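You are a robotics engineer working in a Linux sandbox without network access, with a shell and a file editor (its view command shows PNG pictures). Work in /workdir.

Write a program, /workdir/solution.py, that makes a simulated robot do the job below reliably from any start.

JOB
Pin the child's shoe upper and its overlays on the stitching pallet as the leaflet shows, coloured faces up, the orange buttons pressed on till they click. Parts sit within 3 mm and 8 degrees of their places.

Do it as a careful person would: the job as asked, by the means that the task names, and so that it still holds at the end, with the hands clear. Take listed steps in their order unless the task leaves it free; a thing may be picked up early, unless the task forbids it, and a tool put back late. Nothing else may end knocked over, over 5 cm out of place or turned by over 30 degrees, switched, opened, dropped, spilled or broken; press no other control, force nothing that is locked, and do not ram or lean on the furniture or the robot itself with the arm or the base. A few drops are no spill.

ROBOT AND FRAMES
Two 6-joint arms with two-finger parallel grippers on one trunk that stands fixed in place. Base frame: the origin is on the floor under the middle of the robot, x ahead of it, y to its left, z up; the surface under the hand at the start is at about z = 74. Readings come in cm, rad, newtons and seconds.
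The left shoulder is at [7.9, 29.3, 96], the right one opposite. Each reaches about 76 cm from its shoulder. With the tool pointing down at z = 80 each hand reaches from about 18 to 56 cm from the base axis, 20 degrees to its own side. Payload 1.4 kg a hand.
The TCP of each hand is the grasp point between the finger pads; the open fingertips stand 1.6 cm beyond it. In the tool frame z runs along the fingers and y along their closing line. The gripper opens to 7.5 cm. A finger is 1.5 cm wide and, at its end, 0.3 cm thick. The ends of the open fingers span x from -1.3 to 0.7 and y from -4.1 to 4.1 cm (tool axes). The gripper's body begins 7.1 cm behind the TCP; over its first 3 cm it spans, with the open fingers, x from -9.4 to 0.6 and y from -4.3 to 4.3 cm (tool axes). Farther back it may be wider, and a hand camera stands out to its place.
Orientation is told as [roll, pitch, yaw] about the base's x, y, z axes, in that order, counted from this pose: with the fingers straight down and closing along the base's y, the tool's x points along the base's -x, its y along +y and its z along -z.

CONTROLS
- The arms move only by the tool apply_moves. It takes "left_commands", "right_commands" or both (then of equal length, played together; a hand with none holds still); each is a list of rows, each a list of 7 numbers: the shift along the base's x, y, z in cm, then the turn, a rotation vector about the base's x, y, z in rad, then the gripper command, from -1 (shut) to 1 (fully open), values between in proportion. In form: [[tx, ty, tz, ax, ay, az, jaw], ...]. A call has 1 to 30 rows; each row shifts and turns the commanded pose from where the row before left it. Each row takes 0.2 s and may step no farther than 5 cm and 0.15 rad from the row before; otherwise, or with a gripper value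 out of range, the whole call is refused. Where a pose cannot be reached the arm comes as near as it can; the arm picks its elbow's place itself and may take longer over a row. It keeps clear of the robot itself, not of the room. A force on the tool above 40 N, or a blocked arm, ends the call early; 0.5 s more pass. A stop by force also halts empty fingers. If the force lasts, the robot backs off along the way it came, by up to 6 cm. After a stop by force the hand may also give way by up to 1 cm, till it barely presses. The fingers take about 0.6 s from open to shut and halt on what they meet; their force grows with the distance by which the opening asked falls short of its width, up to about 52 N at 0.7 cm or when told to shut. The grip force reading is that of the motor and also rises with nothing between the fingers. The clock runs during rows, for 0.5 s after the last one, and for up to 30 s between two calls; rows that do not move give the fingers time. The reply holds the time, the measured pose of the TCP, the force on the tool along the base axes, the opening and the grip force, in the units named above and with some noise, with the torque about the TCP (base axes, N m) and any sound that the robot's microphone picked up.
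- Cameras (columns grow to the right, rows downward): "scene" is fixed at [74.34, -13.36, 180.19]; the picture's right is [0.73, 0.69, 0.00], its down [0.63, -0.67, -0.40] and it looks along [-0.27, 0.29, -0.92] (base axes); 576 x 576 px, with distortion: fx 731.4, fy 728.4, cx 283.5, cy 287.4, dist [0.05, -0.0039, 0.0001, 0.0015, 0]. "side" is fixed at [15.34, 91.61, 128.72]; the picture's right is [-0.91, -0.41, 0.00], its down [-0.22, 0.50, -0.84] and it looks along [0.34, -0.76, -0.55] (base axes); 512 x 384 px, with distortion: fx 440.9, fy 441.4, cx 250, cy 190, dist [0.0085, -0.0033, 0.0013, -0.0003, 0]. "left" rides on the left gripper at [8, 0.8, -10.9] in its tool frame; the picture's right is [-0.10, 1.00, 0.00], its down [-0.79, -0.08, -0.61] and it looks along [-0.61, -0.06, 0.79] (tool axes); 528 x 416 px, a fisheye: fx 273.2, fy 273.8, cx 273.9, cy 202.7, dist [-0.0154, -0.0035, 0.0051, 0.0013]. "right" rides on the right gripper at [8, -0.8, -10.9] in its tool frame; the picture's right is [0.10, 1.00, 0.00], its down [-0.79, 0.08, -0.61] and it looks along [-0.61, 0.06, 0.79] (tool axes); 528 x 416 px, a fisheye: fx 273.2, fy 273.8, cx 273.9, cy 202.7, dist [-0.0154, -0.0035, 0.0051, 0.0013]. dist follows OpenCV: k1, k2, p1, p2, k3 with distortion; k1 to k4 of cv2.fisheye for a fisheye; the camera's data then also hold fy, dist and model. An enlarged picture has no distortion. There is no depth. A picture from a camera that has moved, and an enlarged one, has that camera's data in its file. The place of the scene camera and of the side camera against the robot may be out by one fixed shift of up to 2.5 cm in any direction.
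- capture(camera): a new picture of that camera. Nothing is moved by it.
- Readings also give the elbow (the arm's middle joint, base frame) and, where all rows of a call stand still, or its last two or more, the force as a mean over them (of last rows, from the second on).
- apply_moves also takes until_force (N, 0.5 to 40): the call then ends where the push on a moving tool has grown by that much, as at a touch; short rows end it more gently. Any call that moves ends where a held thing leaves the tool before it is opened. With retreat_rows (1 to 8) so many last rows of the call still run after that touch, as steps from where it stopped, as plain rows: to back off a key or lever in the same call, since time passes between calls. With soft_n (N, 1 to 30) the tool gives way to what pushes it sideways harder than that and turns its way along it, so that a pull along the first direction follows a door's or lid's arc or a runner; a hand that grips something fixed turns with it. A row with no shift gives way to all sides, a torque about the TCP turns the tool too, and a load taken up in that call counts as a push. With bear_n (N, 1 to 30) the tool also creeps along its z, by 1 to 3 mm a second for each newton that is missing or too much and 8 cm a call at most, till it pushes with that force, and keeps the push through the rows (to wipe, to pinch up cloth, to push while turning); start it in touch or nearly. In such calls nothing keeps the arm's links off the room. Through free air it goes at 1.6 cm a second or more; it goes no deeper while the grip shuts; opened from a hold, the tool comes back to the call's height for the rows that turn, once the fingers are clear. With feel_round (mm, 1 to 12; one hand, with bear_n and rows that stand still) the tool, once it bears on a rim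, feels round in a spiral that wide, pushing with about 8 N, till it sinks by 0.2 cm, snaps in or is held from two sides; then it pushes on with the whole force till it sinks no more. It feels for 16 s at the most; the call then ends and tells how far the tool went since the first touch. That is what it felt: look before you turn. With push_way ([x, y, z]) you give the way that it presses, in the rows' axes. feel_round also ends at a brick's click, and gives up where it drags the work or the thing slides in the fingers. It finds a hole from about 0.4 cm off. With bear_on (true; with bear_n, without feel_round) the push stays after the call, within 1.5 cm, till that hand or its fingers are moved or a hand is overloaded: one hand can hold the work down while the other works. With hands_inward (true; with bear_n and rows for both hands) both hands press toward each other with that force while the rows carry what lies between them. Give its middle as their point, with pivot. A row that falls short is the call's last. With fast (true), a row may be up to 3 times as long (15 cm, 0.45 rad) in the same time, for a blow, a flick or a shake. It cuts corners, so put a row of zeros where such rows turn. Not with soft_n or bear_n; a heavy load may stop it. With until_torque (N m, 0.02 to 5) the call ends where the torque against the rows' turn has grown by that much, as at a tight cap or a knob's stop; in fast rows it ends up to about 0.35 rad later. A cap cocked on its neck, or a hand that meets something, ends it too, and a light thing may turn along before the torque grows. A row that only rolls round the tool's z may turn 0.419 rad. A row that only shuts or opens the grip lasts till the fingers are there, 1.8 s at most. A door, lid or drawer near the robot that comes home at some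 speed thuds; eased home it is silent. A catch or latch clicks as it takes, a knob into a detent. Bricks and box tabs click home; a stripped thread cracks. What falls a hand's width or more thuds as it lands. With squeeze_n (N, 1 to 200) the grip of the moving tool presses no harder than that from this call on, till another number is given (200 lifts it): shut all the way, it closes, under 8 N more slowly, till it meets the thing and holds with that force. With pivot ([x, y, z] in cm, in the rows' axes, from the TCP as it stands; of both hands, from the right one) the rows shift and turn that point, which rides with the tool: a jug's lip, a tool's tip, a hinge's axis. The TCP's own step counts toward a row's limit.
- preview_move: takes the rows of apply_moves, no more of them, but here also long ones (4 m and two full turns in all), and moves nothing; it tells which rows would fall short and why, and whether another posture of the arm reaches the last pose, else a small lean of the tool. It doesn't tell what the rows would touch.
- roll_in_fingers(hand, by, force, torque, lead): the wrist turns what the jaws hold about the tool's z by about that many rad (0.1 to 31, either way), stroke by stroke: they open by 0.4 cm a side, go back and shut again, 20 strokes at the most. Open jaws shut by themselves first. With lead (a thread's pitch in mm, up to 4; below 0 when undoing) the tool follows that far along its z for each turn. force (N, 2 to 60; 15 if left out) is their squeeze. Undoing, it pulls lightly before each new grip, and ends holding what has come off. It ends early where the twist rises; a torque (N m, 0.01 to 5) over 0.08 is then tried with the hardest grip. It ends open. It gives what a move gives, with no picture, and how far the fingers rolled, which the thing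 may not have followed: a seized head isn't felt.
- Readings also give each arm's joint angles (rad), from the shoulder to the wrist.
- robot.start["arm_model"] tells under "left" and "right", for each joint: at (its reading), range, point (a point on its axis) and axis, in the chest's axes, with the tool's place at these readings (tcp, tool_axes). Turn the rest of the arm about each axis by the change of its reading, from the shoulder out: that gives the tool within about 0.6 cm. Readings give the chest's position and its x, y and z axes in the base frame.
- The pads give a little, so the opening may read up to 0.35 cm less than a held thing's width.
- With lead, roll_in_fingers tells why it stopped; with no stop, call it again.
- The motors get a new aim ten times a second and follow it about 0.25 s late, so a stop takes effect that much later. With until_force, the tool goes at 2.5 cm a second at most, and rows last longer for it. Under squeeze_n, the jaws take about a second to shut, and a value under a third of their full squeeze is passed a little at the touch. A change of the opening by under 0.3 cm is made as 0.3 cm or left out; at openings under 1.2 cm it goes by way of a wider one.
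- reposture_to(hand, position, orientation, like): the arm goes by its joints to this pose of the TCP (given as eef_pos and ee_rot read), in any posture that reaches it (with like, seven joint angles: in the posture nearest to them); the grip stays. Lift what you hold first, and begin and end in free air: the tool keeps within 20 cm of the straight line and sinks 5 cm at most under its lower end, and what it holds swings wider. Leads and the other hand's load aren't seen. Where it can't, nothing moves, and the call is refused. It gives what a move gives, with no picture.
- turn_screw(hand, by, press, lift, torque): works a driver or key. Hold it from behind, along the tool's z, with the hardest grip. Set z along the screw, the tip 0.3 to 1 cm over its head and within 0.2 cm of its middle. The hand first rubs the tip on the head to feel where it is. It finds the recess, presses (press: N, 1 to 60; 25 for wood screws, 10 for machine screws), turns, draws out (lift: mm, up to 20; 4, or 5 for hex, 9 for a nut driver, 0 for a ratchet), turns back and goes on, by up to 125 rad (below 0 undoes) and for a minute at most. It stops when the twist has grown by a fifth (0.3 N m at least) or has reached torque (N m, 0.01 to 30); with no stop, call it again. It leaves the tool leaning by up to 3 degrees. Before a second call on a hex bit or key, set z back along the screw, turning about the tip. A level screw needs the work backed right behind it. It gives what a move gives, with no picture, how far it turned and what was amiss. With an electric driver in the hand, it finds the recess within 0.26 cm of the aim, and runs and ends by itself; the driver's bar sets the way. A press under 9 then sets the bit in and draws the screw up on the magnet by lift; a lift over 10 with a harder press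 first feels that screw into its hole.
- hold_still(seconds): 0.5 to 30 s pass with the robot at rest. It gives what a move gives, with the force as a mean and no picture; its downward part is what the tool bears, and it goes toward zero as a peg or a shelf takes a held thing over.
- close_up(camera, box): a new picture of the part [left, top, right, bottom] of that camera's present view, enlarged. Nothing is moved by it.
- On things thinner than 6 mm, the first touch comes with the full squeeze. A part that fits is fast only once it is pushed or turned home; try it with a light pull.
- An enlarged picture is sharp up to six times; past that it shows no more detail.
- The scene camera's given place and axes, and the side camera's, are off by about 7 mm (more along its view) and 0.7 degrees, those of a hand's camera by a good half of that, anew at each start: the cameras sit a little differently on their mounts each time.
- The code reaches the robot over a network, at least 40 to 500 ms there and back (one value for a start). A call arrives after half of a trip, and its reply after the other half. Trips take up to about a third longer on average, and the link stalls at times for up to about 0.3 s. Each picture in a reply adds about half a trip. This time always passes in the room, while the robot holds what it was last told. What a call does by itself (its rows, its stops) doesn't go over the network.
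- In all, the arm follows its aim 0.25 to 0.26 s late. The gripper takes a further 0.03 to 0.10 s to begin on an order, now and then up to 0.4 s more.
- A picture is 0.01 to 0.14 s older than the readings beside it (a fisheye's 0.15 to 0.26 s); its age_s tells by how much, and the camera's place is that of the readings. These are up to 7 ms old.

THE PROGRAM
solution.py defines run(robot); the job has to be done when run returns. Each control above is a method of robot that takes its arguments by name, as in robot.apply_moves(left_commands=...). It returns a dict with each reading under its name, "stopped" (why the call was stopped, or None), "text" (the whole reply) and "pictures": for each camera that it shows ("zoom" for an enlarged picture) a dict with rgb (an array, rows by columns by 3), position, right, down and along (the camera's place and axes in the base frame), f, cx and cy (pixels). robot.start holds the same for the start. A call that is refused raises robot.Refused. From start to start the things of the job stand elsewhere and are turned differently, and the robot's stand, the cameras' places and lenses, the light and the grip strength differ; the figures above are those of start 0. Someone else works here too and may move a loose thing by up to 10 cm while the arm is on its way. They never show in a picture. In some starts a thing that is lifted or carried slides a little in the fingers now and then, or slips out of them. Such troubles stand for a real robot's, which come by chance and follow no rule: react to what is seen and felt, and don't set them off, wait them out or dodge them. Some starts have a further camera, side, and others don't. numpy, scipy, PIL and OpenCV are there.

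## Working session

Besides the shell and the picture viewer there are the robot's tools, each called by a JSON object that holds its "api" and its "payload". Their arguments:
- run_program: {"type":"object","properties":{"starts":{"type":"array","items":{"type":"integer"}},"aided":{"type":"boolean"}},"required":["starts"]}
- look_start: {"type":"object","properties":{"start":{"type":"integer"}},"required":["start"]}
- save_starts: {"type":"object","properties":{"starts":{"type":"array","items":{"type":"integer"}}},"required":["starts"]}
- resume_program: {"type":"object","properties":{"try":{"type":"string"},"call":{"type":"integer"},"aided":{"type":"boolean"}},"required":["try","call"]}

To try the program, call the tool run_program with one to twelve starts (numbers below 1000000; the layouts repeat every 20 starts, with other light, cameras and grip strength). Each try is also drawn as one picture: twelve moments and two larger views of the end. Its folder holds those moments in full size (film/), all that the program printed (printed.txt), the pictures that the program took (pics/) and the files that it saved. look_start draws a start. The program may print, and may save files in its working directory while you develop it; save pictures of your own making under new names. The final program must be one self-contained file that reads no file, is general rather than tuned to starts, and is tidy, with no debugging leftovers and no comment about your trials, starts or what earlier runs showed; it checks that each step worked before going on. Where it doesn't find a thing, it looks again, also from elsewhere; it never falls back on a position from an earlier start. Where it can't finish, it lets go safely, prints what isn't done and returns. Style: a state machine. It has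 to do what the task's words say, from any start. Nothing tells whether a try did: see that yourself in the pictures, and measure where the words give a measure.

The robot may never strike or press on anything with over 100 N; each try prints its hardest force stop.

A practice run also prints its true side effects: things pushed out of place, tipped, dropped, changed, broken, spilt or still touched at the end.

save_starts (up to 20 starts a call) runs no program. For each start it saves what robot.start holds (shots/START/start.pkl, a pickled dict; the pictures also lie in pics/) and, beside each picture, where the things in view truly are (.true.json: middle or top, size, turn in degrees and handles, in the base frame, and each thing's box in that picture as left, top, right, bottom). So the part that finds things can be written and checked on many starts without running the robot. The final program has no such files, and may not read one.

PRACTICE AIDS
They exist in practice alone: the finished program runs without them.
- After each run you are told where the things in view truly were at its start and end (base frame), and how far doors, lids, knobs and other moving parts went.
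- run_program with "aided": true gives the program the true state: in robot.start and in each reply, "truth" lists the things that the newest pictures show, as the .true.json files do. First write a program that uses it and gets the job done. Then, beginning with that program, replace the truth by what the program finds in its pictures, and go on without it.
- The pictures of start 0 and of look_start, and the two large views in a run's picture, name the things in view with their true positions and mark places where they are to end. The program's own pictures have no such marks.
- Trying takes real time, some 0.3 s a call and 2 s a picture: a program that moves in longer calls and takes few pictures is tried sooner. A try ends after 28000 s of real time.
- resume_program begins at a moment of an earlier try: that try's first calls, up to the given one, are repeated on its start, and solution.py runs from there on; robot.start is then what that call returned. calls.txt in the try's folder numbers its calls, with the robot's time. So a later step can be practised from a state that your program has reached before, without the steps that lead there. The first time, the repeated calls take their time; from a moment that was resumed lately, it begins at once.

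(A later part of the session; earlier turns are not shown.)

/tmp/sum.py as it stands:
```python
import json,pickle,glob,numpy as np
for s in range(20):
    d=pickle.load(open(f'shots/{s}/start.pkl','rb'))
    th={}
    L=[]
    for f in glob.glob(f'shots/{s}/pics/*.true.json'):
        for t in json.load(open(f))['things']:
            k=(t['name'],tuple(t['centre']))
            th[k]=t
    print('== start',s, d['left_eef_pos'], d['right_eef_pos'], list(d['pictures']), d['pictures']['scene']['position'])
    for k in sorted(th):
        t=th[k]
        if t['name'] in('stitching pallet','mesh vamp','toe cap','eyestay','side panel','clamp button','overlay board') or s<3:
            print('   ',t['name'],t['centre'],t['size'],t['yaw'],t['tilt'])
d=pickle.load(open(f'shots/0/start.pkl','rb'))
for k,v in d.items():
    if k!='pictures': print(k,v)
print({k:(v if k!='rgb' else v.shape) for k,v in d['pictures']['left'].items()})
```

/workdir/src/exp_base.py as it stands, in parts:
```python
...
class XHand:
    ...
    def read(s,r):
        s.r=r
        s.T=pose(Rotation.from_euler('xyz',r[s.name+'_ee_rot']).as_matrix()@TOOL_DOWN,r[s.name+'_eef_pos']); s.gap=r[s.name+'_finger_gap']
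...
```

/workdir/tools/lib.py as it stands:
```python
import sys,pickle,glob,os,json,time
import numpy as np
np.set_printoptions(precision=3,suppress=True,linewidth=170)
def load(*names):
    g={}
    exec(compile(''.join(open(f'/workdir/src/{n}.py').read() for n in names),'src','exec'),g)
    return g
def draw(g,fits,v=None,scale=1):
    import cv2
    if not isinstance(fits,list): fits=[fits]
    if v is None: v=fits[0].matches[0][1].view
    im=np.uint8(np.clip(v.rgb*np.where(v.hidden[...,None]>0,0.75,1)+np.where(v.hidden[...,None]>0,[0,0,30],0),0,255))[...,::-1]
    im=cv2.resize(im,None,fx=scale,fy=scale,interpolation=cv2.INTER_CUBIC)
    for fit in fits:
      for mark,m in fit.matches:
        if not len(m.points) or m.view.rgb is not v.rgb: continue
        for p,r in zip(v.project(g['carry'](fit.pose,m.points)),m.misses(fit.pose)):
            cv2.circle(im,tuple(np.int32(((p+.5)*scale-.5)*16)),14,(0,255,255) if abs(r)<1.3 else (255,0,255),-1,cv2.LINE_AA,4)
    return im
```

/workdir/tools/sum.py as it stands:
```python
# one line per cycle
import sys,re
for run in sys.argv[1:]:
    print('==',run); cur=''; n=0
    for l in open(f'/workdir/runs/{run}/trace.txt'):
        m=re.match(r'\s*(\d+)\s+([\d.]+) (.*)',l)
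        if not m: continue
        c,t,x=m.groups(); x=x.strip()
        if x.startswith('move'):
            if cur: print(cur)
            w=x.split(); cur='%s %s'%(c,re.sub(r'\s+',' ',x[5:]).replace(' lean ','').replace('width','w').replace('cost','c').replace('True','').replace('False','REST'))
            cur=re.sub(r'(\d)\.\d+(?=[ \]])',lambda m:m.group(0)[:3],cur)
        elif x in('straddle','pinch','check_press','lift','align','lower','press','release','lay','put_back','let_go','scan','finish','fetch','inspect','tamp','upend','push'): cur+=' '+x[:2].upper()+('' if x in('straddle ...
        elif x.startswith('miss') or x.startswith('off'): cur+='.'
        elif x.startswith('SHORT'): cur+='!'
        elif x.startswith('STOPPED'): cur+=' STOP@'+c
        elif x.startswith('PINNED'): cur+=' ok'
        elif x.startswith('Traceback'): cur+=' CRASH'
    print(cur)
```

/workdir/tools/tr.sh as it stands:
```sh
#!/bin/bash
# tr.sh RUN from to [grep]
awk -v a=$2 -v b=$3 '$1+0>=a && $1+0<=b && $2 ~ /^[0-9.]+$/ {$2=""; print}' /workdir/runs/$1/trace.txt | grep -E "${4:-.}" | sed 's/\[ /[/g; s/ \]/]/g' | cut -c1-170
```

{"api": "run_program", "payload": {"starts": [117,104,106,108,109,110,113,114,118,119,132,137], "aided": true}}

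```text
start 117: the program ran to its end; ended at 1308 s after 866 calls; force stops 0; side effects: none; picture: runs/013_start117/film.png
truly, at the start (base frame, cm): stitching pallet middle [54.0, 7.0, 75.2], turned -90.0 degrees; mesh vamp middle [55.5, 35.6, 75.9], turned -83.0 degrees; toe cap middle [62.1, -15.2, 75.7], turned -83.0 degrees; eyestay middle [48.9, -16.7, 75.7], turned 7.0 degrees; side panel middle [54.1, -11.7, 75.7], turned 97.0 degrees; eyestay middle [44.0, -17.3, 75.7], turned 7.0 degrees; side panel middle [55.1, -20.4, 75.7], turned -83.0 degrees; clamp button middle [37.5, 10.9, 74.6], turned -39.0 degrees; clamp button middle [36.9, 22.6, 74.6], turned 85.0 degrees; clamp button middle [69.4, -1.8, 74.6], turned 66.0 degrees; last heel middle [45.5, -34.0, 77.0], turned -98.0 degrees; overlay board middle [53.4, -16.2, 74.8], turned -83.0 degrees; vamp rest middle [55.0, 35.6, 74.8], turned -83.0 degrees; instep block middle [59.3, -34.1, 75.3], turned -84.0 degrees; last thimble middle [43.0, -51.2, 77.3], turned -90.0 degrees
truly, at the end (base frame, cm): stitching pallet middle [52.9, 8.6, 75.2], turned -92.0 degrees; mesh vamp middle [53.3, 8.6, 75.2], turned -92.0 degrees; toe cap middle [47.0, 8.8, 75.5], turned -92.0 degrees; eyestay middle [56.3, 11.3, 75.5], turned 84.0 degrees; side panel middle [57.9, 15.0, 75.5], turned 96.0 degrees; eyestay middle [56.1, 5.7, 75.5], turned 92.0 degrees; side panel middle [57.5, 1.9, 75.5], turned -99.0 degrees; clamp button middle [57.7, 16.1, 76.3], turned 5.0 degrees; clamp button middle [45.7, 8.8, 76.3], turned 97.0 degrees; clamp button middle [57.3, 0.8, 76.3], turned 93.0 degrees; thumb screw middle [43.0, -56.8, 77.3], turned -90.0 degrees; cleat middle [42.5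, 53.4, 75.7], turned -90.0 degrees; short stud middle [42.5, 58.6, 75.8], turned -90.0 degrees; last thimble middle [43.0, -51.2, 77.3], turned -90.0 degrees; parts block middle [43.0, -54.0, 76.1], turned -90.0 degrees; short stud middle [47.5, 53.4, 75.8], turned -90.0 degrees

start 104: the program ran to its end; ended at 972 s after 594 calls; force stops 0; side effects: none; picture: runs/013_start104/film.png
truly, at the start (base frame, cm): stitching pallet middle [45.4, 12.2, 75.2], turned -92.0 degrees; mesh vamp middle [50.7, 38.4, 75.9], turned -83.0 degrees; toe cap middle [54.9, -13.0, 75.7], turned -86.0 degrees; eyestay middle [41.7, -14.0, 75.7], turned 4.0 degrees; side panel middle [47.0, -9.2, 75.7], turned 94.0 degrees; eyestay middle [36.7, -14.4, 75.7], turned 4.0 degrees; side panel middle [47.7, -18.0, 75.7], turned -86.0 degrees; clamp button middle [35.1, 32.7, 74.6], turned 22.0 degrees; clamp button middle [31.1, 27.5, 74.6], turned -60.0 degrees; clamp button middle [29.8, 8.7, 74.6], turned 81.0 degrees; last thimble middle [33.0, -46.2, 77.3], turned -90.0 degrees; thumb screw middle [33.0, -51.8, 77.3], turned -90.0 degrees; parts block middle [33.0, -49.0, 76.1], turned -90.0 degrees; last heel middle [35.5, -29.0, 77.0], turned -98.0 degrees; last stand middle [47.5, -49.0, 75.7], turned -180.0 degrees; vamp rest middle [50.2, 38.4, 74.8], turned -83.0 degrees
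truly, at the end (base frame, cm): stitching pallet middle [45.4, 12.2, 75.2], turned -92.0 degrees; mesh vamp middle [46.0, 12.1, 75.2], turned -92.0 degrees; toe cap middle [39.6, 12.3, 75.5], turned -91.0 degrees; eyestay middle [48.6, 9.4, 75.5], turned 92.0 degrees; side panel middle [50.4, 18.7, 75.5], turned 96.0 degrees; eyestay middle [48.8, 14.9, 75.5], turned 84.0 degrees; side panel middle [50.0, 5.6, 75.5], turned -100.0 degrees; clamp button middle [50.3, 19.7, 76.3], turned 33.0 degrees; clamp button middle [38.2, 12.4, 76.3], turned 13.0 degrees; clamp button middle [49.8, 4.4, 76.3], turned 126.0 degrees; thumb screw middle [33.0, -51.8, 77.3], turned -90.0 degrees; cleat middle [32.5, 58.4, 75.7], turned -90.0 degrees; short stud middle [32.5, 63.6, 75.8], turned -90.0 degrees; last thimble middle [33.0, -46.2, 77.3], turned -90.0 degrees; parts block middle [33.0, -49.0, 76.1], turned -90.0 degrees; short stud middle [37.5, 58.4, 75.8], turned -90.0 degrees

start 106: the program ran to its end; ended at 775 s after 520 calls; force stops 0; side effects: none; picture: runs/013_start106/film.png
truly, at the start (base frame, cm): stitching pallet middle [43.6, 10.9, 75.2], turned -89.0 degrees; mesh vamp middle [36.2, 37.6, 75.9], turned -92.0 degrees; toe cap middle [55.5, -12.7, 75.7], turned -85.0 degrees; eyestay middle [42.3, -13.8, 75.7], turned 5.0 degrees; side panel middle [47.6, -9.0, 75.7], turned 95.0 degrees; eyestay middle [37.3, -14.3, 75.7], turned 5.0 degrees; side panel middle [48.3, -17.7, 75.7], turned -85.0 degrees; clamp button middle [27.4, 19.2, 74.6], turned 126.0 degrees; clamp button middle [25.3, -5.3, 74.6], turned -2.0 degrees; clamp button middle [59.0, 7.8, 74.6], turned -18.0 degrees; last heel middle [35.5, -29.0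, 77.0], turned -98.0 degrees; overlay board middle [46.8, -13.5, 74.8], turned -85.0 degrees; instep block middle [49.3, -29.1, 75.3], turned -84.0 degrees; last thimble middle [33.0, -46.2, 77.3], turned -90.0 degrees; parts block middle [33.0, -49.0, 76.1], turned -90.0 degrees; thumb screw middle [33.0, -51.8, 77.3], turned -90.0 degrees
truly, at the end (base frame, cm): stitching pallet middle [43.7, 10.9, 75.2], turned -89.0 degrees; mesh vamp middle [44.2, 10.9, 75.2], turned -89.0 degrees; toe cap middle [37.9, 10.8, 75.5], turned -88.0 degrees; eyestay middle [47.1, 8.2, 75.5], turned 95.0 degrees; side panel middle [48.4, 17.5, 75.5], turned 99.0 degrees; eyestay middle [47.0, 13.8, 75.5], turned 87.0 degrees; side panel middle [48.6, 4.5, 75.5], turned -97.0 degrees; clamp button middle [36.5, 10.7, 76.3], turned -125.0 degrees; clamp button middle [48.1, 18.6, 76.3], turned 43.0 degrees; clamp button middle [48.5, 3.3, 76.3], turned -63.0 degrees; thumb screw middle [33.0, -51.8, 77.3], turned -90.0 degrees; last thimble middle [33.0, -46.2, 77.3], turned -90.0 degrees; parts block middle [33.0, -49.0, 76.1], turned -90.0 degrees; vamp rest middle [35.7, 37.6, 74.8], turned -92.0 degrees; cleat middle [42.5, 58.4, 75.7], turned -90.0 degrees; last forepart middle [40.5, -69.3, 76.2], turned -86.0 degrees

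start 108: the program ran to its end; ended at 767 s after 577 calls; force stops 0; side effects: none; picture: runs/013_start108/film.png
truly, at the start (base frame, cm): stitching pallet middle [48.6, 20.6, 75.2], turned -89.0 degrees; mesh vamp middle [38.6, 49.3, 75.9], turned -106.0 degrees; toe cap middle [58.2, -2.0, 75.7], turned -90.0 degrees; eyestay middle [45.0, -2.0, 75.7], turned 0.0 degrees; side panel middle [50.7, 2.4, 75.7], turned 90.0 degrees; eyestay middle [40.0, -2.0, 75.7], turned 0.0 degrees; side panel middle [50.7, -6.4, 75.7], turned -90.0 degrees; clamp button middle [57.9, 42.6, 74.6], turned -1.0 degrees; clamp button middle [32.4, 33.8, 74.6], turned 124.0 degrees; clamp button middle [54.0, 39.8, 74.6], turned 71.0 degrees; thumb screw middle [38.0, -41.8, 77.3], turned -90.0 degrees; last thimble middle [38.0, -36.2, 77.3], turned -90.0 degrees; parts block middle [38.0, -39.0, 76.1], turned -90.0 degrees; vamp rest middle [38.1, 49.4, 74.8], turned -106.0 degrees; last forepart middle [45.5, -59.2, 76.2], turned -86.0 degrees; last stand middle [52.5, -39.0, 75.7], turned -180.0 degrees
truly, at the end (base frame, cm): stitching pallet middle [48.7, 20.6, 75.2], turned -89.0 degrees; mesh vamp middle [49.2, 20.6, 75.2], turned -89.0 degrees; toe cap middle [42.9, 20.4, 75.5], turned -89.0 degrees; eyestay middle [52.1, 18.0, 75.5], turned 95.0 degrees; side panel middle [53.3, 27.3, 75.5], turned 99.0 degrees; eyestay middle [51.9, 23.6, 75.5], turned 87.0 degrees; side panel middle [53.6, 14.2, 75.5], turned -97.0 degrees; clamp button middle [53.1, 28.3, 76.3], turned -54.0 degrees; clamp button middle [41.5, 20.4, 76.3], turned 140.0 degrees; clamp button middle [53.5, 13.1, 76.3], turned -1.0 degrees; vamp rest middle [38.1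, 49.4, 74.8], turned -106.0 degrees; cleat middle [37.5, 68.4, 75.7], turned -90.0 degrees; thumb screw middle [38.0, -41.8, 77.3], turned -90.0 degrees; short stud middle [37.5, 73.6, 75.8], turned -90.0 degrees; short stud middle [42.5, 68.4, 75.8], turned -90.0 degrees; parts block middle [38.0, -39.0, 76.1], turned -90.0 degrees

start 109: the program ran to its end; ended at 812 s after 558 calls; force stops 0; side effects: none; picture: runs/013_start109/film.png
truly, at the start (base frame, cm): stitching pallet middle [44.0, 6.0, 75.2], turned -89.0 degrees; mesh vamp middle [41.2, 31.0, 75.9], turned -83.0 degrees; toe cap middle [49.4, -19.1, 75.7], turned -87.0 degrees; eyestay middle [36.1, -19.7, 75.7], turned 3.0 degrees; side panel middle [41.6, -15.1, 75.7], turned 93.0 degrees; eyestay middle [31.1, -19.9, 75.7], turned 3.0 degrees; side panel middle [42.0, -23.9, 75.7], turned -87.0 degrees; clamp button middle [55.7, 21.4, 74.6], turned -13.0 degrees; clamp button middle [26.8, 21.8, 74.6], turned -107.0 degrees; clamp button middle [28.7, -4.7, 74.6], turned -115.0 degrees; overlay board middle [40.6, -19.5, 74.8], turned -87.0 degrees; last heel middle [35.5, -34.0, 77.0], turned -98.0 degrees; instep block middle [49.3, -34.1, 75.3], turned -84.0 degrees; vamp rest middle [40.7, 31.0, 74.8], turned -83.0 degrees; last thimble middle [33.0, -51.2, 77.3], turned -90.0 degrees; parts block middle [33.0, -54.0, 76.1], turned -90.0 degrees
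truly, at the end (base frame, cm): stitching pallet middle [44.0, 6.0, 75.2], turned -89.0 degrees; mesh vamp middle [44.5, 6.0, 75.2], turned -89.0 degrees; toe cap middle [38.2, 5.9, 75.5], turned -89.0 degrees; eyestay middle [47.3, 3.2, 75.5], turned -85.0 degrees; side panel middle [48.7, 12.7, 75.5], turned 99.0 degrees; eyestay middle [47.3, 8.8, 75.5], turned 87.0 degrees; side panel middle [48.8, -0.4, 75.5], turned -97.0 degrees; clamp button middle [48.5, 13.7, 76.3], turned -59.0 degrees; clamp button middle [36.8, 5.9, 76.3], turned -32.0 degrees; clamp button middle [48.7, -1.6, 76.3], turned -160.0 degrees; thumb screw middle [33.0, -56.8, 77.3], turned -90.0 degrees; last thimble middle [33.0, -51.2, 77.3], turned -90.0 degrees; short stud middle [32.5, 58.6, 75.8], turned -90.0 degrees; cleat middle [32.5, 53.4, 75.7], turned -90.0 degrees; parts block middle [33.0, -54.0, 76.1], turned -90.0 degrees; cleat middle [37.5, 58.6, 75.7], turned -90.0 degrees

start 110: the program ran to its end; ended at 1068 s after 683 calls; force stops 0; side effects: none; picture: runs/013_start110/film.png
truly, at the start (base frame, cm): stitching pallet middle [45.8, 11.0, 75.2], turned -90.0 degrees; mesh vamp middle [47.3, 40.5, 75.9], turned -95.0 degrees; toe cap middle [61.6, -11.4, 75.7], turned -84.0 degrees; eyestay middle [48.4, -12.7, 75.7], turned 6.0 degrees; side panel middle [53.6, -7.7, 75.7], turned 96.0 degrees; eyestay middle [43.4, -13.2, 75.7], turned 6.0 degrees; side panel middle [54.5, -16.5, 75.7], turned -84.0 degrees; clamp button middle [35.3, 26.5, 74.6], turned 23.0 degrees; clamp button middle [33.1, 36.7, 74.6], turned -45.0 degrees; clamp button middle [32.7, -16.0, 74.6], turned -56.0 degrees; thumb screw middle [38.0, -51.8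, 77.3], turned -90.0 degrees; last thimble middle [38.0, -46.2, 77.3], turned -90.0 degrees; parts block middle [38.0, -49.0, 76.1], turned -90.0 degrees; last stand middle [52.5, -49.0, 75.7], turned -180.0 degrees; last heel middle [40.5, -29.0, 77.0], turned -98.0 degrees; last forepart middle [45.5, -69.2, 76.2], turned -86.0 degrees
truly, at the end (base frame, cm): stitching pallet middle [45.8, 11.0, 75.2], turned -90.0 degrees; mesh vamp middle [46.3, 11.0, 75.2], turned -90.0 degrees; toe cap middle [40.0, 11.1, 75.5], turned -90.0 degrees; eyestay middle [49.1, 8.3, 75.5], turned -87.0 degrees; side panel middle [50.7, 17.6, 75.5], turned 97.0 degrees; eyestay middle [49.2, 13.8, 75.5], turned 86.0 degrees; side panel middle [50.5, 4.5, 75.5], turned -99.0 degrees; clamp button middle [50.4, 3.3, 76.3], turned 40.0 degrees; clamp button middle [38.6, 11.1, 76.3], turned -2.0 degrees; clamp button middle [50.5, 18.6, 76.3], turned -42.0 degrees; thumb screw middle [38.0, -51.8, 77.3], turned -90.0 degrees; cleat middle [37.5, 58.4, 75.7], turned -90.0 degrees; last thimble middle [38.0, -46.2, 77.3], turned -90.0 degrees; short stud middle [37.5, 63.6, 75.8], turned -90.0 degrees; parts block middle [38.0, -49.0, 76.1], turned -90.0 degrees; short stud middle [42.5, 58.4, 75.8], turned -90.0 degrees

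start 113: the program ran to its end; ended at 1089 s after 617 calls; force stops 0; side effects: none; picture: runs/013_start113/film.png
truly, at the start (base frame, cm): stitching pallet middle [52.3, 1.2, 75.2], turned -85.0 degrees; mesh vamp middle [54.9, 28.8, 75.9], turned -84.0 degrees; toe cap middle [63.5, -21.9, 75.7], turned -86.0 degrees; eyestay middle [50.3, -22.8, 75.7], turned 4.0 degrees; side panel middle [55.7, -18.0, 75.7], turned 94.0 degrees; eyestay middle [45.3, -23.1, 75.7], turned 4.0 degrees; side panel middle [56.3, -26.8, 75.7], turned -86.0 degrees; clamp button middle [35.4, 12.6, 74.6], turned 169.0 degrees; clamp button middle [35.3, 3.4, 74.6], turned -51.0 degrees; clamp button middle [38.4, 22.5, 74.6], turned -91.0 degrees; last heel middle [45.5, -39.0, 77.0], turned -98.0 degrees; overlay board middle [54.8, -22.5, 74.8], turned -86.0 degrees; vamp rest middle [54.4, 28.7, 74.8], turned -84.0 degrees
truly, at the end (base frame, cm): stitching pallet middle [52.3, 1.2, 75.2], turned -85.0 degrees; mesh vamp middle [52.9, 1.3, 75.2], turned -85.0 degrees; toe cap middle [46.6, 0.8, 75.5], turned -84.0 degrees; eyestay middle [55.4, 4.4, 75.5], turned -89.0 degrees; side panel middle [56.6, 8.3, 75.5], turned 103.0 degrees; eyestay middle [55.8, -1.2, 75.5], turned -81.0 degrees; side panel middle [57.8, -4.8, 75.5], turned -93.0 degrees; clamp button middle [56.2, 9.3, 76.3], turned -141.0 degrees; clamp button middle [57.6, -5.9, 76.3], turned -30.0 degrees; clamp button middle [45.1, 0.6, 76.3], turned -41.0 degrees; last thimble middle [43.0, -56.2, 77.3], turned -90.0 degrees; thumb screw middle [43.0, -61.8, 77.3], turned -90.0 degrees; short stud middle [42.5, 53.6, 75.8], turned -90.0 degrees; parts block middle [43.0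, -59.0, 76.1], turned -90.0 degrees; cleat middle [42.5, 48.4, 75.7], turned -90.0 degrees; cleat middle [47.5, 53.6, 75.7], turned -90.0 degrees

start 114: the program ran to its end; ended at 2766 s after 1767 calls; force stops 0; side effects: none; picture: runs/013_start114/film.png
truly, at the start (base frame, cm): stitching pallet middle [48.3, 11.6, 75.2], turned -91.0 degrees; mesh vamp middle [47.9, 38.3, 75.9], turned -63.0 degrees; toe cap middle [53.6, -11.4, 75.7], turned -91.0 degrees; eyestay middle [40.4, -11.3, 75.7], turned -1.0 degrees; side panel middle [46.1, -7.0, 75.7], turned 89.0 degrees; eyestay middle [35.4, -11.2, 75.7], turned -1.0 degrees; side panel middle [46.0, -15.8, 75.7], turned -91.0 degrees; clamp button middle [32.5, 11.8, 74.6], turned 67.0 degrees; clamp button middle [26.0, 5.0, 74.6], turned 34.0 degrees; clamp button middle [26.7, 30.0, 74.6], turned 4.0 degrees; last heel middle [35.5, -29.0, 77.0], turned -98.0 degrees; overlay board middle [44.9, -11.3, 74.8], turned -91.0 degrees; instep block middle [49.3, -29.1, 75.3], turned -84.0 degrees; last thimble middle [33.0, -46.2, 77.3], turned -90.0 degrees; parts block middle [33.0, -49.0, 76.1], turned -90.0 degrees; thumb screw middle [33.0, -51.8, 77.3], turned -90.0 degrees
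truly, at the end (base frame, cm): stitching pallet middle [48.3, 11.5, 75.2], turned -91.0 degrees; mesh vamp middle [48.9, 11.6, 75.2], turned -91.0 degrees; toe cap middle [42.6, 11.7, 75.5], turned -91.0 degrees; eyestay middle [51.7, 14.4, 75.5], turned 85.0 degrees; side panel middle [53.3, 18.1, 75.5], turned 97.0 degrees; eyestay middle [51.6, 8.8, 75.5], turned 93.0 degrees; side panel middle [53.1, 5.0, 75.5], turned -99.0 degrees; clamp button middle [41.1, 11.7, 76.3], turned 25.0 degrees; clamp button middle [53.1, 19.1, 76.3], turned 147.0 degrees; clamp button middle [31.6, 17.7, 75.0], turned 10.0 degrees; thumb screw middle [33.0, -51.8, 77.3], turned -90.0 degrees; cleat middle [32.5, 58.4, 75.7], turned -90.0 degrees; last thimble middle [33.0, -46.2, 77.3], turned -90.0 degrees; parts block middle [33.0, -49.0, 76.1], turned -90.0 degrees; short stud middle [37.5, 58.4, 75.8], turned -90.0 degrees; cleat middle [37.5, 63.6, 75.7], turned -90.0 degrees
bring was stopped: stopped in row 9 (right hand): the held thing left the tool; the commanded pose is now the measured one
Not done: the button is not pinned.

start 118: the program ran to its end; ended at 836 s after 570 calls; force stops 0; side effects: none; picture: runs/013_start118/film.png
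truly, at the start (base frame, cm): stitching pallet middle [41.0, 21.9, 75.2], turned -87.0 degrees; mesh vamp middle [44.6, 49.7, 75.9], turned -90.0 degrees; toe cap middle [55.6, -3.4, 75.7], turned -93.0 degrees; eyestay middle [42.4, -2.7, 75.7], turned -3.0 degrees; side panel middle [48.3, 1.4, 75.7], turned 87.0 degrees; eyestay middle [37.4, -2.4, 75.7], turned -3.0 degrees; side panel middle [47.8, -7.4, 75.7], turned -93.0 degrees; clamp button middle [31.7, 43.0, 74.6], turned 64.0 degrees; clamp button middle [29.1, 50.1, 74.6], turned -66.0 degrees; clamp button middle [28.8, 1.2, 74.6], turned -91.0 degrees; thumb screw middle [33.0, -41.8, 77.3], turned -90.0 degrees; last thimble middle [33.0, -36.2, 77.3], turned -90.0 degrees; parts block middle [33.0, -39.0, 76.1], turned -90.0 degrees; last stand middle [47.5, -39.0, 75.7], turned -180.0 degrees; last heel middle [35.5, -19.0, 77.0], turned -98.0 degrees; last forepart middle [40.5, -59.2, 76.2], turned -86.0 degrees
truly, at the end (base frame, cm): stitching pallet middle [41.0, 21.9, 75.2], turned -87.0 degrees; mesh vamp middle [41.5, 21.9, 75.2], turned -87.0 degrees; toe cap middle [35.1, 21.5, 75.5], turned -87.0 degrees; eyestay middle [44.5, 19.3, 75.5], turned 97.0 degrees; side panel middle [45.5, 28.7, 75.5], turned 101.0 degrees; eyestay middle [44.2, 24.9, 75.5], turned 90.0 degrees; side panel middle [46.2, 15.7, 75.5], turned -94.0 degrees; clamp button middle [33.8, 21.4, 76.3], turned 52.0 degrees; clamp button middle [45.2, 29.8, 76.3], turned 103.0 degrees; clamp button middle [46.1, 14.5, 76.3], turned -105.0 degrees; cleat middle [32.5, 68.4, 75.7], turned -90.0 degrees; thumb screw middle [33.0, -41.8, 77.3], turned -90.0 degrees; short stud middle [32.5, 73.6, 75.8], turned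 -90.0 degrees; short stud middle [37.5, 68.4, 75.8], turned -90.0 degrees; parts block middle [33.0, -39.0, 76.1], turned -90.0 degrees; last forepart middle [40.5, -59.2, 76.2], turned -86.0 degrees

start 119: the program ran to its end; ended at 1424 s after 956 calls; force stops 0; side effects: none; picture: runs/013_start119/film.png
truly, at the start (base frame, cm): stitching pallet middle [53.9, 17.4, 75.2], turned -90.0 degrees; mesh vamp middle [42.2, 41.9, 75.9], turned -87.0 degrees; toe cap middle [61.5, -6.4, 75.7], turned -80.0 degrees; eyestay middle [48.4, -8.6, 75.7], turned 10.0 degrees; side panel middle [53.3, -3.3, 75.7], turned 100.0 degrees; eyestay middle [43.5, -9.4, 75.7], turned 10.0 degrees; side panel middle [54.8, -12.0, 75.7], turned -80.0 degrees; clamp button middle [51.5, 46.4, 74.6], turned -62.0 degrees; clamp button middle [33.9, 10.1, 74.6], turned -6.0 degrees; clamp button middle [36.2, 20.2, 74.6], turned 24.0 degrees; last heel middle [45.5, -24.0, 77.0], turned -98.0 degrees; overlay board middle [52.9, -7.9, 74.8], turned -80.0 degrees; vamp rest middle [41.7, 41.9, 74.8], turned -87.0 degrees; last thimble middle [43.0, -41.2, 77.3], turned -90.0 degrees; instep block middle [59.3, -24.1, 75.3], turned -84.0 degrees; parts block middle [43.0, -44.0, 76.1], turned -90.0 degrees
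truly, at the end (base frame, cm): stitching pallet middle [53.9, 17.6, 75.2], turned -91.0 degrees; mesh vamp middle [54.5, 17.7, 75.2], turned -91.0 degrees; toe cap middle [48.2, 17.8, 75.5], turned -91.0 degrees; eyestay middle [57.2, 20.4, 75.5], turned 85.0 degrees; side panel middle [58.9, 24.1, 75.5], turned 97.0 degrees; eyestay middle [57.2, 14.8, 75.5], turned 93.0 degrees; side panel middle [58.7, 11.1, 75.5], turned -99.0 degrees; clamp button middle [58.5, 9.9, 76.3], turned -137.0 degrees; clamp button middle [58.7, 25.2, 76.3], turned 36.0 degrees; clamp button middle [46.7, 17.7, 76.3], turned 39.0 degrees; thumb screw middle [43.0, -46.8, 77.3], turned -90.0 degrees; cleat middle [42.5, 63.4, 75.7], turned -90.0 degrees; short stud middle [42.5, 68.6, 75.8], turned -90.0 degrees; parts block middle [43.0, -44.0, 76.1], turned -90.0 degrees; last thimble middle [43.0, -41.2, 77.3], turned -90.0 degrees; vamp rest middle [41.7, 41.9, 74.8], turned -87.0 degrees
bring was stopped: stopped in row 8 (left hand): the held thing left the tool; the commanded pose is now the measured one

start 132: the program ran to its end; ended at 1145 s after 692 calls; force stops 0; side effects: none; picture: runs/013_start132/film.png
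truly, at the start (base frame, cm): stitching pallet middle [54.0, 12.4, 75.2], turned 95.0 degrees; mesh vamp middle [52.1, 40.6, 75.9], turned -97.0 degrees; toe cap middle [58.6, -13.9, 75.7], turned -89.0 degrees; eyestay middle [45.4, -14.2, 75.7], turned 1.0 degrees; side panel middle [51.0, -9.7, 75.7], turned 91.0 degrees; eyestay middle [40.4, -14.3, 75.7], turned 1.0 degrees; side panel middle [51.2, -18.5, 75.7], turned -89.0 degrees; clamp button middle [31.4, 13.5, 74.6], turned -23.0 degrees; clamp button middle [32.5, 21.0, 74.6], turned -78.0 degrees; clamp button middle [37.4, 18.2, 74.6], turned 88.0 degrees; thumb screw middle [38.0, -51.8, 77.3], turned -90.0 degrees; last thimble middle [38.0, -46.2, 77.3], turned -90.0 degrees; parts block middle [38.0, -49.0, 76.1], turned -90.0 degrees; last heel middle [40.5, -29.0, 77.0], turned -98.0 degrees; last stand middle [52.5, -49.0, 75.7], turned -180.0 degrees; overlay board middle [49.9, -14.1, 74.8], turned -89.0 degrees
truly, at the end (base frame, cm): stitching pallet middle [54.1, 12.4, 75.2], turned 95.0 degrees; mesh vamp middle [53.6, 12.3, 75.2], turned 95.0 degrees; toe cap middle [59.8, 13.0, 75.5], turned 95.0 degrees; eyestay middle [51.0, 9.3, 75.5], turned 91.0 degrees; side panel middle [48.7, 18.5, 75.5], turned 87.0 degrees; eyestay middle [50.5, 14.9, 75.5], turned 99.0 degrees; side panel middle [49.8, 5.5, 75.5], turned -77.0 degrees; clamp button middle [61.2, 13.1, 76.3], turned 55.0 degrees; clamp button middle [48.7, 19.6, 76.3], turned -177.0 degrees; clamp button middle [50.1, 4.4, 76.3], turned 20.0 degrees; thumb screw middle [38.0, -51.8, 77.3], turned -90.0 degrees; cleat middle [37.5, 58.4, 75.7], turned -90.0 degrees; last thimble middle [38.0, -46.2, 77.3], turned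 -90.0 degrees; parts block middle [38.0, -49.0, 76.1], turned -90.0 degrees; short stud middle [37.5, 63.6, 75.8], turned -90.0 degrees; short stud middle [42.5, 58.4, 75.8], turned -90.0 degrees

start 137: the program ran to its end; ended at 1719 s after 958 calls; force stops 1, the hardest at 42 N; side effects: none; picture: runs/013_start137/film.png
truly, at the start (base frame, cm): stitching pallet middle [54.0, 7.0, 75.2], turned -90.0 degrees; mesh vamp middle [55.5, 35.6, 75.9], turned -83.0 degrees; toe cap middle [62.1, -15.2, 75.7], turned -83.0 degrees; eyestay middle [48.9, -16.7, 75.7], turned 7.0 degrees; side panel middle [54.1, -11.7, 75.7], turned 97.0 degrees; eyestay middle [44.0, -17.3, 75.7], turned 7.0 degrees; side panel middle [55.1, -20.4, 75.7], turned -83.0 degrees; clamp button middle [37.5, 10.9, 74.6], turned -39.0 degrees; clamp button middle [36.9, 22.6, 74.6], turned 85.0 degrees; clamp button middle [69.4, -1.8, 74.6], turned 66.0 degrees; last heel middle [45.5, -34.0, 77.0], turned -98.0 degrees; overlay board middle [53.4, -16.2, 74.8], turned -83.0 degrees; instep block middle [59.3, -34.1, 75.3], turned -84.0 degrees; last thimble middle [43.0, -51.2, 77.3], turned -90.0 degrees; vamp rest middle [55.0, 35.6, 74.8], turned -83.0 degrees; parts block middle [43.0, -54.0, 76.1], turned -90.0 degrees
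truly, at the end (base frame, cm): stitching pallet middle [50.6, 7.6, 75.2], turned -92.0 degrees; mesh vamp middle [51.1, 7.6, 75.2], turned -92.0 degrees; toe cap middle [44.8, 7.9, 75.5], turned -92.0 degrees; eyestay middle [54.0, 10.3, 75.5], turned 84.0 degrees; side panel middle [55.6, 13.9, 75.5], turned 96.0 degrees; eyestay middle [53.8, 4.7, 75.5], turned 92.0 degrees; side panel middle [55.1, 0.8, 75.5], turned -100.0 degrees; clamp button middle [55.6, 15.0, 76.3], turned 5.0 degrees; clamp button middle [43.4, 7.9, 76.3], turned 126.0 degrees; clamp button middle [55.0, -0.2, 76.3], turned -115.0 degrees; thumb screw middle [43.0, -56.8, 77.3], turned -90.0 degrees; short stud middle [42.5, 58.6, 75.8], turned -90.0 degrees; last thimble middle [43.0, -51.2, 77.3], turned -90.0 degrees; cleat middle [42.5, 53.4, 75.7], turned -90.0 degrees; parts block middle [43.0, -54.0, 76.1], turned -90.0 degrees; cleat middle [47.5, 58.6, 75.7], turned -90.0 degrees
set_down was stopped: stopped in row 2 (right hand): the force on the tool passed its limit at 42 N (the readings are from after the stop); the commanded pose is now the measured one
```

```bash
cd /workdir; cp -r src src_bak5; python3 tools/sum.py 013_start{117,137,114,119} | grep -vE "^[0-9]+ .*  ST\.+ PI LI AL\.+ LO\.\. (PRE )?RE ok$" | cut -c1-200;  python3 tools/sum.py 013_start{104,106,108,109,110,113,118,132} | grep -vE "^[0-9]+ .*  ST\.+ PI LI AL\.+ LO\.\. (PRE )?RE ok( FIN)?$"
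```

```text
== 013_start117
136 eyestay right10 w 1.8 c 11.5 [ 49.0 -13.8] -> [37. -1.] REST ST. PI LI LAY LET
298 side panel right20 w 4.2 c 12.0 [54.1 -8.7] -> [37.3 -2.7] REST ST. PI LI LAY LET
379 side panel right20 w 4.2 c 15.3 [ 55.2 -17.7 ] -> [37.4 -1.7] REST ST. PI LI LAY LET
610 button right52 w 2.0 c 52.9 [69.2 1.5] -> [37. 11.] REST ST... PI LET
644 button right52 w 2.0 c 53.9 [69.2 1.5] -> [37. 13.5] REST ST... PI LET
678 button right52 w 2.0 c 54.8 [69.2 1.5] -> [37. 12.] REST ST.. PI LET
711 button right52 w 2.0 c 55.4 [69.2 1.5] -> [37. 11.] REST ST. PI LI LAY LET
751 button right36 w 2.0 c 7.4 [36.6 10.6] -> [57.5 3.8]  ST. PI LI AL.... LO.. AL... LO.. AL... LO.. PRE RE ok FIN
== 013_start137
95 toe cap right36 w 2.6 c 30.3 [ 61.5 -16.4] -> [48.1 6.0]  ST... PI LI AL..... LO.. AL... LO.. RE ok
297 eyestay right10 w 1.8 c 11.9 [ 49.8 -17.7] -> [37.5 -8.5] REST ST. PI LI LAY LET
389 side panel right20 w 4.2 c 12.6 [ 54.9 -12.8] -> [38.4 -1.2] REST ST. PI LI LAY LET
660 button right50 w 2.0 c 51.5 [70.3 -2.7] -> [39. 8.5] REST ST. PI LET
689 button right50 w 2.0 c 51.9 [70.1 -2.4] -> [39. 8.5] REST ST.. PI LET
726 button right52 w 2.0 c 51.9 [70.1 -2.3] -> [39. 10.5] REST ST... PI LET
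764 button right52 w 2.0 c 52.9 [70.1 -2.1] -> [38.5 9. ] REST ST. PI LET
792 button right52 w 2.0 c 53.5 [70.1 -1.8] -> [38.5 8.5] REST ST.. PI LI LAY! STOP@829 LET
838 button right28 w 2.0 c 5.5 [37.0 14.6] -> [56.3 -1.3 ]  ST. PI LI AL....... LO.. PRE RE ok FIN
== 013_start114
34 vamp left10 w 6.7 c 1.5 [49. 39.0] -> [49.7 12.2]  ST. PI LI AL... LO.. AL.. LO.. RE ok
398 side panel right36 w 4.2 c 8.6 [ 47.4 -15.0] -> [54.5 5.6]  ST. PI LI! STOP@418 PUT LAY LET
493 button left0 w 2.0 c 1.7 [28.1 30.6] -> [42.5 12.4 ]  ST.. PI LI AL... LO.. PRE CHE. AL. PUT LAY LET
665 button left0 w 2.0 c 2.0 [27.4 5.7] -> [54.5 19.8]  ST. PI LI AL...... PUT LAY LET
752 button left0 w 2.0 c 1.8 [38.9 28.9] -> [54.1 19.4 ]  ST.. PI LI AL.... LO.. AL..... LO.. AL... LO.. AL... LO.. AL.... LO.. AL.... LO.. PUT LAY LET
1148 button left0 w 2.0 c 2.0 [29.9 12.9] -> [54.6 19.8]  ST.. PI LI AL... LO.. AL.... LO.. AL...... LO.. AL..... LO.. AL... LO.. AL... LO.. PRE RE ok
1496 button left20 w 2.0 c 3.3 [43.7 59.8] -> [54.3 4.5] 
1500 button left36 w 2.0 c 7.6 [43.0 61.2 ] -> [54.3 4.5] 
1515 button left28 w 2.0 c 3.5 [56.5 9.6] -> [54.3 4.5] 
1530 button left28 w 2.0 c 3.5 [56.5 14.7] -> [54.3 4.5] 
1545 button left20 w 2.0 c 3.4 [34.1 59.8] -> [54.3 4.5] 
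1549 button left36 w 2.0 c 7.0 [33.1 61.5] -> [54.3 4.5]  SCA
1574 button left28 w 2.0 c 3.7 [49.4 16.5] -> [54.3 4.5]  ST. LET
1596 button left20 w 2.0 c 3.4 [49.9 15.3] -> [54.3 4.5]  SCA
1618 button left28 w 2.0 c 3.9 [50.1 17.4] -> [54.3 4.5]  ST LET
1636 button left20 w 2.0 c 3.6 [32.8 18.9] -> [54.3 4.5]  SCA
1657 button left28 w 2.0 c 4.1 [49.9 17.7] -> [54.3 4.5]  SCA
1679 button right28 w 2.0 c 4.7 [52.0 17.5] -> [54.3 4.5]  SCA
1729 button left36 w 2.0 c 7.8 [38.3 65.7] -> [54.3 4.5] 
1746 button left50 w 2.0 c 42.4 [75.9 16.8] -> [51. 27.5] REST
1760 button left20 w 2.0 c 3.3 [49.9 9.3 ] -> [54.3 4.5]  FIN
== 013_start119
146 toe cap right41 w 1.9 c 39.2 [61.7 -7.3] -> [41.1 3.1] REST ST. PI LI LAY LET
456 side panel right20 w 4.2 c 12.1 [ 56.4 -12.7] -> [38.9 2.7] REST ST. PI LI LAY LET
493 side panel left28 w 4.2 c 3.8 [38.9 2.6 ] -> [60.1 10.2]  ST.. PI LI! STOP@520 PUT LAY LET
535 side panel left28 w 4.2 c 13.8 [46.1 3.0] -> [60.1 10.2 ]  ST. PI LET
559 side panel left36 w 4.2 c 14.1 [46.0 3.0] -> [60.1 10.3]  ST.. PI LET
586 side panel left20 w 4.2 c 7.7 [46.7 1.2] -> [60.1 10.3]  ST. PI LET
667 button left10 w 2.0 c 1.5 [37.7 19.2] -> [48.1 17.0]  ST.. PI LI AL... LO.. AL... LO.. AL... LO.. PRE RE ok
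892 button left28 w 2.0 c 5.1 [52.9 46.0] -> [59.9 9.2]  ST. PI LI AL... LO.. PRE RE ok FIN
== 013_start104
135 eyestay left20 w 1.8 c 3.0 [ 38.3 -14.5] -> [50.5 15.0]  ST. PI LET
164 eyestay left20 w 1.8 c 3.1 [ 38.6 -14.5] -> [50.5 15.0]  ST. PI LI AL... LO.. AL.. LO.. RE ok
294 side panel left28 w 4.2 c 6.4 [48.8 -9.2] -> [52.2 18.7]  ST. PI LET
== 013_start106
== 013_start108
310 side panel left28 w 4.2 c 5.0 [50.9 -4.3] -> [54.2 15.9]  ST. PI LET
== 013_start109
== 013_start110
375 side panel right20 w 4.2 c 9.7 [55.1 -9.3] -> [33.9 -7.2] REST ST. PI LI LAY LET
521 button left20 w 2.0 c 2.4 [ 34.1 -17.5] -> [52.3 17.0]  ST. PI LET
607 button left41 w 2.0 c 21.4 [75.0 24.5] -> [51.9 1.9] 
== 013_start113
71 toe cap right36 w 2.6 c 13.2 [ 61.8 -23.7] -> [45.0 -0.9]  ST. PI LI AL... LO.. AL.. LO.. RE ok
336 side panel right20 w 4.2 c 12.3 [ 55.4 -19.7] -> [ 36.8 -15.7] REST ST. PI LI LAY LET
== 013_start118
424 button left0 w 2.0 c 1.4 [28.3 49.7] -> [44.3 29.3]  ST. PI LI AL... LO.. AL... LO.. PRE RE ok
501 button left10 w 2.0 c 1.5 [27.9 0.7] -> [45.2 14.1]  ST.. PI LI AL... LO.. AL.. LO.. PRE RE ok FIN
== 013_start132
38 vamp left10 w 6.8 c 9.0 [53.9 41.3] -> [53.9 41.3] REST ST. PI LI LAY LET
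130 toe cap right28 w 3.2 c 19.7 [ 59.5 -13.4] -> [37.6 -0.8] REST ST. PI LI LAY LET
277 eyestay left36 w 1.8 c 6.7 [ 47.7 -13.6] -> [53.4 10.1]  ST.. PI LET
429 side panel right20 w 4.2 c 9.3 [53.5 -9.1] -> [35.5 8.2] REST ST. PI LI LAY LET
```

```bash
cd /workdir; tools/tr.sh 013_start114 515 665 "miss|lower|press|put_back|force|laid|gap|overhang|move " | cut -c1-100; tools/tr.sh 013_start114 780 1148 "miss|lower|press|put_back|force|laid|gap|overhang|move " | grep -A2 -E "force|laid" | grep -v "^--" | cut -c1-100;  tools/tr.sh 013_start114 780 1148 "miss|lower" | grep -A1 lower | grep miss | cut -c1-70
```

```text
520  miss [0.15 0.09] mean [0.15 0.09] z 3.82 3.82
525  miss [0.01 0.07] mean [0.01 0.07] z 2.31 2.31
533  miss [0.04 -0.01] mean [0.04 -0.01] z 1.56 1.56
533  lower
533  miss [0.04 -0.01] mean [0.04 -0.01] z 1.56 1.56
535  force [-0.4, 0.1, 3.2]
537  miss [0.03 0.06] mean [0.03 0.06] z 1.15 1.15
537  press
540  pressed 0.7 [42.66 12.39 78.17] [-3.1, 2.0, 5.1] False
543  pressed 1.4 [42.68 12.36 78.11] [-4.4, 1.9, 8.0] False
545  pressed 2.0999999999999996 [42.69 12.37 78.06] [-5.2, 3.0, 11.4] False
547  pressed 2.8 [42.67 12.3 78.] [-4.1, 3.2, 15.0] False
549  pressed 3.5 [42.65 12.3 77.94] [-4.0, 2.9, 19.1] False
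551  pressed 4.2 [42.65 12.29 77.89] [-6.3, 4.1, 21.1] False
553  pressed 4.9 [42.68 12.3 77.84] [-7.0, 3.9, 23.8] False
555  pressed 5.6000000000000005 [42.66 12.23 77.72] [-6.3, 5.8, 27.7] False
557  pressed 6.300000000000001 [42.19 11.51 76.74] [-3.8, 3.6, 25.7] False
563  pressed 7.000000000000001 [42.33 11.37 76.69] [-4.9, 4.2, 28.5] False
565  check_press
567  miss [0.24 -0.18] mean [0.24 -0.18] z 1.06 1.06
572  miss [-0.1 -0.23] mean [-0.1 -0.23] z 2.94 2.94
572  put_back
583  laid [0.07 -0.02 0.24] [-2.8, 0.0, 7.4]
593  move button left lean 10 width 2.0 cost 1.4 [33.91 12.46] -> [42.59 12.39] True
604  gap 1.93 width 2.0
606  overhang -0.31
622  miss [-0.21 -0.07] mean [-0.21 -0.07] z 3.08 3.08
630  miss [0.02 0.01] mean [0.02 0.01] z 2.24 2.24
638  miss [0. 0.] mean [0. 0.] z 1.54 1.54
638  lower
638  miss [0. 0.] mean [0. 0.] z 1.54 1.54
644  force [-5.3, 3.8, 0.5]
646  miss [-0.03 -0.02] mean [-0.03 -0.02] z 0.86 0.86
646  press
649  pressed 0.7 [42.83 12.37 77.57] [-1.5, 1.3, 2.4] False
651  pressed 1.4 [42.86 12.37 77.5] [-4.6, 1.1, 4.8] False
653  pressed 2.0999999999999996 [42.82 12.39 77.37] [-5.1, 2.1, 7.8] True
665  move button left lean 0 width 2.0 cost 2.0 [27.48 5.72] -> [54.59 19.85] True
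821  force [-5.2, 1.3, 1.5]
823  miss [-0.08 0.06] mean [-0.08 0.06] z 1.41 1.41
828  miss [-0.16 -0.14] mean [-0.16 -0.14] z 2.78 2.78
920  force [-1.7, 0.1, 1.8]
922  miss [0.04 0.3] mean [0.04 0.3] z 1.43 1.43
930  miss [-0.21 -0.18] mean [-0.21 -0.18] z 3.03 3.03
952  force [7.9, -2.7, 1.2]
954  miss [-0.04 0.31] mean [-0.04 0.31] z 1.41 1.41
970  miss [1.66 -0.41] mean [1.66 -0.41] z 2.95 2.95
989  force [-2.7, 1.3, 1.2]
991  miss [0.08 0.13] mean [0.08 0.13] z 1.44 1.44
999  miss [-0.01 -0.16] mean [-0.01 -0.16] z 3.28 3.28
1047  force [-2.9, 0.4, 2.4]
1049  miss [0.08 0.38] mean [0.08 0.38] z 1.41 1.41
1057  miss [-0.16 -0.2] mean [-0.16 -0.2] z 3.27 3.27
1103  force [2.7, -1.5, 2.4]
1105  miss [-0.03 0.15] mean [-0.03 0.15] z 1.42 1.42
1111  put_back
1137  laid [0.13 -0.01 -0.03] [-1.4, 0.3, 0.9]
1148  move button left lean 0 width 2.0 cost 2.0 [29.92 12.97] -> [54.6 19.85] True
816  miss [-0.03 0.02] mean [-0.03 0.02] z 1.56 1.56
914  miss [-0.11 0.04] mean [-0.11 0.04] z 1.66 1.66
946  miss [-0.07 0.1] mean [-0.07 0.1] z 1.71 1.71
983  miss [0.09 0.02] mean [0.09 0.02] z 1.69 1.69
1041  miss [0.02 0.15] mean [0.02 0.15] z 1.43 1.43
1097  miss [-0.02 -0.08] mean [-0.02 -0.08] z 1.56 1.56
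```

```bash
cd /workdir; cat > tools/tru.py <<'E'
# tru.py RUN pattern from to : truth of matching things whenever it changes
from lib import *
st,log=pickle.load(open(f'runs/{sys.argv[1]}/rec.pkl','rb')); base=int(open(f'runs/{sys.argv[1]}/trace.txt').read().split()[0])
last={}
for i,(n,k,r) in enumerate(log,base+1):
    if not int(sys.argv[3])<=i<=int(sys.argv[4]): continue
    t=r.get('truth')
    if isinstance(t,dict): t=t.get('things',t)
    if not t or not r.get('pictures'): continue
    o=sorted((x['centre'],x['size'],x['yaw']) for x in t if sys.argv[2] in x['name'])
    new=[x for x in o if not any(np.abs(np.array(x[0])-y).max()<float(os.environ.get('D',0.25)) for y in last.get('o',[]))]
    if new: print(i,*['%s%s%.0f'%(x[0],x[1] if os.environ.get('SZ') else '',x[2]) for x in new]); last['o']=[x[0] for x in o]+[y for y in last.get('o',[])][:6]
E
SZ=1 D=0.5 python3 tools/tru.py 013_start114 button 490 1500 | cut -c1-120 | tail -70
```

```text
490 [26.0, 5.0, 74.6][2.0, 2.0, 1.3]34 [26.7, 30.0, 74.6][2.0, 2.0, 1.3]4 [32.5, 11.8, 74.6][2.0, 2.0, 1.3]67
515 [26.4, 30.2, 77.0][2.0, 2.0, 1.3]3
519 [41.1, 11.3, 79.8][2.0, 2.0, 1.3]107
524 [41.1, 11.5, 78.2][2.0, 2.0, 1.3]107
532 [41.0, 11.5, 77.4][2.0, 2.0, 1.3]107
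571 [40.8, 11.6, 78.8][2.0, 2.0, 1.3]137
578 [31.4, 17.5, 78.0][2.0, 2.0, 1.3]4
589 [31.6, 17.7, 75.0][2.0, 2.0, 1.3]10
613 [31.9, 12.0, 77.2][2.0, 2.0, 1.3]67
621 [41.1, 11.9, 78.8][2.0, 2.0, 1.3]24
629 [41.1, 11.7, 77.9][2.0, 2.0, 1.3]24
637 [41.1, 11.7, 77.3][2.0, 2.0, 1.3]24
645 [41.1, 11.7, 76.6][2.0, 2.0, 1.3]24
686 [26.1, 5.5, 77.1][2.0, 2.0, 1.3]30
690 [53.0, 18.6, 79.1][2.0, 2.0, 1.3]14
695 [53.1, 19.2, 77.8][2.0, 2.0, 1.3]14
699 [52.5, 17.8, 78.9][2.0, 2.0, 1.3]14
707 [53.3, 19.1, 77.3][2.0, 2.0, 1.3]14
711 [55.4, 19.1, 79.5][2.0, 2.0, 1.3]13
715 [53.1, 19.3, 77.9][2.0, 2.0, 1.3]14
726 [51.9, 20.7, 80.2][2.0, 2.0, 1.3]14
738 [38.1, 29.0, 78.0][2.0, 2.0, 1.3]45
749 [38.1, 29.1, 74.6][2.0, 2.0, 1.3]47
778 [37.8, 29.0, 77.2][2.0, 2.0, 1.3]48
782 [52.7, 18.7, 79.2][2.0, 2.0, 1.3]-117
786 [53.2, 19.1, 78.2][2.0, 2.0, 1.3]-117
794 [53.3, 19.2, 77.2][2.0, 2.0, 1.3]-118
930 [53.1, 19.3, 78.7][2.0, 2.0, 1.3]-120
969 [52.7, 17.5, 78.8][2.0, 2.0, 1.3]-121
974 [53.1, 18.8, 78.3][2.0, 2.0, 1.3]-121
982 [53.2, 19.0, 77.3][2.0, 2.0, 1.3]-121
998 [53.0, 19.2, 79.0][2.0, 2.0, 1.3]-120
1065 [53.1, 19.4, 77.8][2.0, 2.0, 1.3]-121
1124 [28.4, 12.5, 77.7][2.0, 2.0, 1.3]-105
1144 [28.5, 12.3, 74.6][2.0, 2.0, 1.3]-105
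1171 [28.2, 12.3, 77.2][2.0, 2.0, 1.3]-104
1175 [53.9, 19.1, 79.3][2.0, 2.0, 1.3]149
1180 [53.2, 19.1, 77.8][2.0, 2.0, 1.3]150
1189 [53.3, 19.1, 77.3][2.0, 2.0, 1.3]150
1201 [53.0, 19.3, 78.9][2.0, 2.0, 1.3]149
1277 [53.2, 18.8, 78.4][2.0, 2.0, 1.3]149
1305 [52.7, 17.6, 78.8][2.0, 2.0, 1.3]149
1313 [53.2, 19.5, 77.8][2.0, 2.0, 1.3]149
1341 [53.2, 19.1, 77.2][2.0, 2.0, 1.3]149
1384 [53.0, 19.3, 79.4][2.0, 2.0, 1.3]149
1392 [53.2, 19.0, 78.0][2.0, 2.0, 1.3]149
1473 [53.1, 19.1, 76.4][2.0, 2.0, 1.3]147
```

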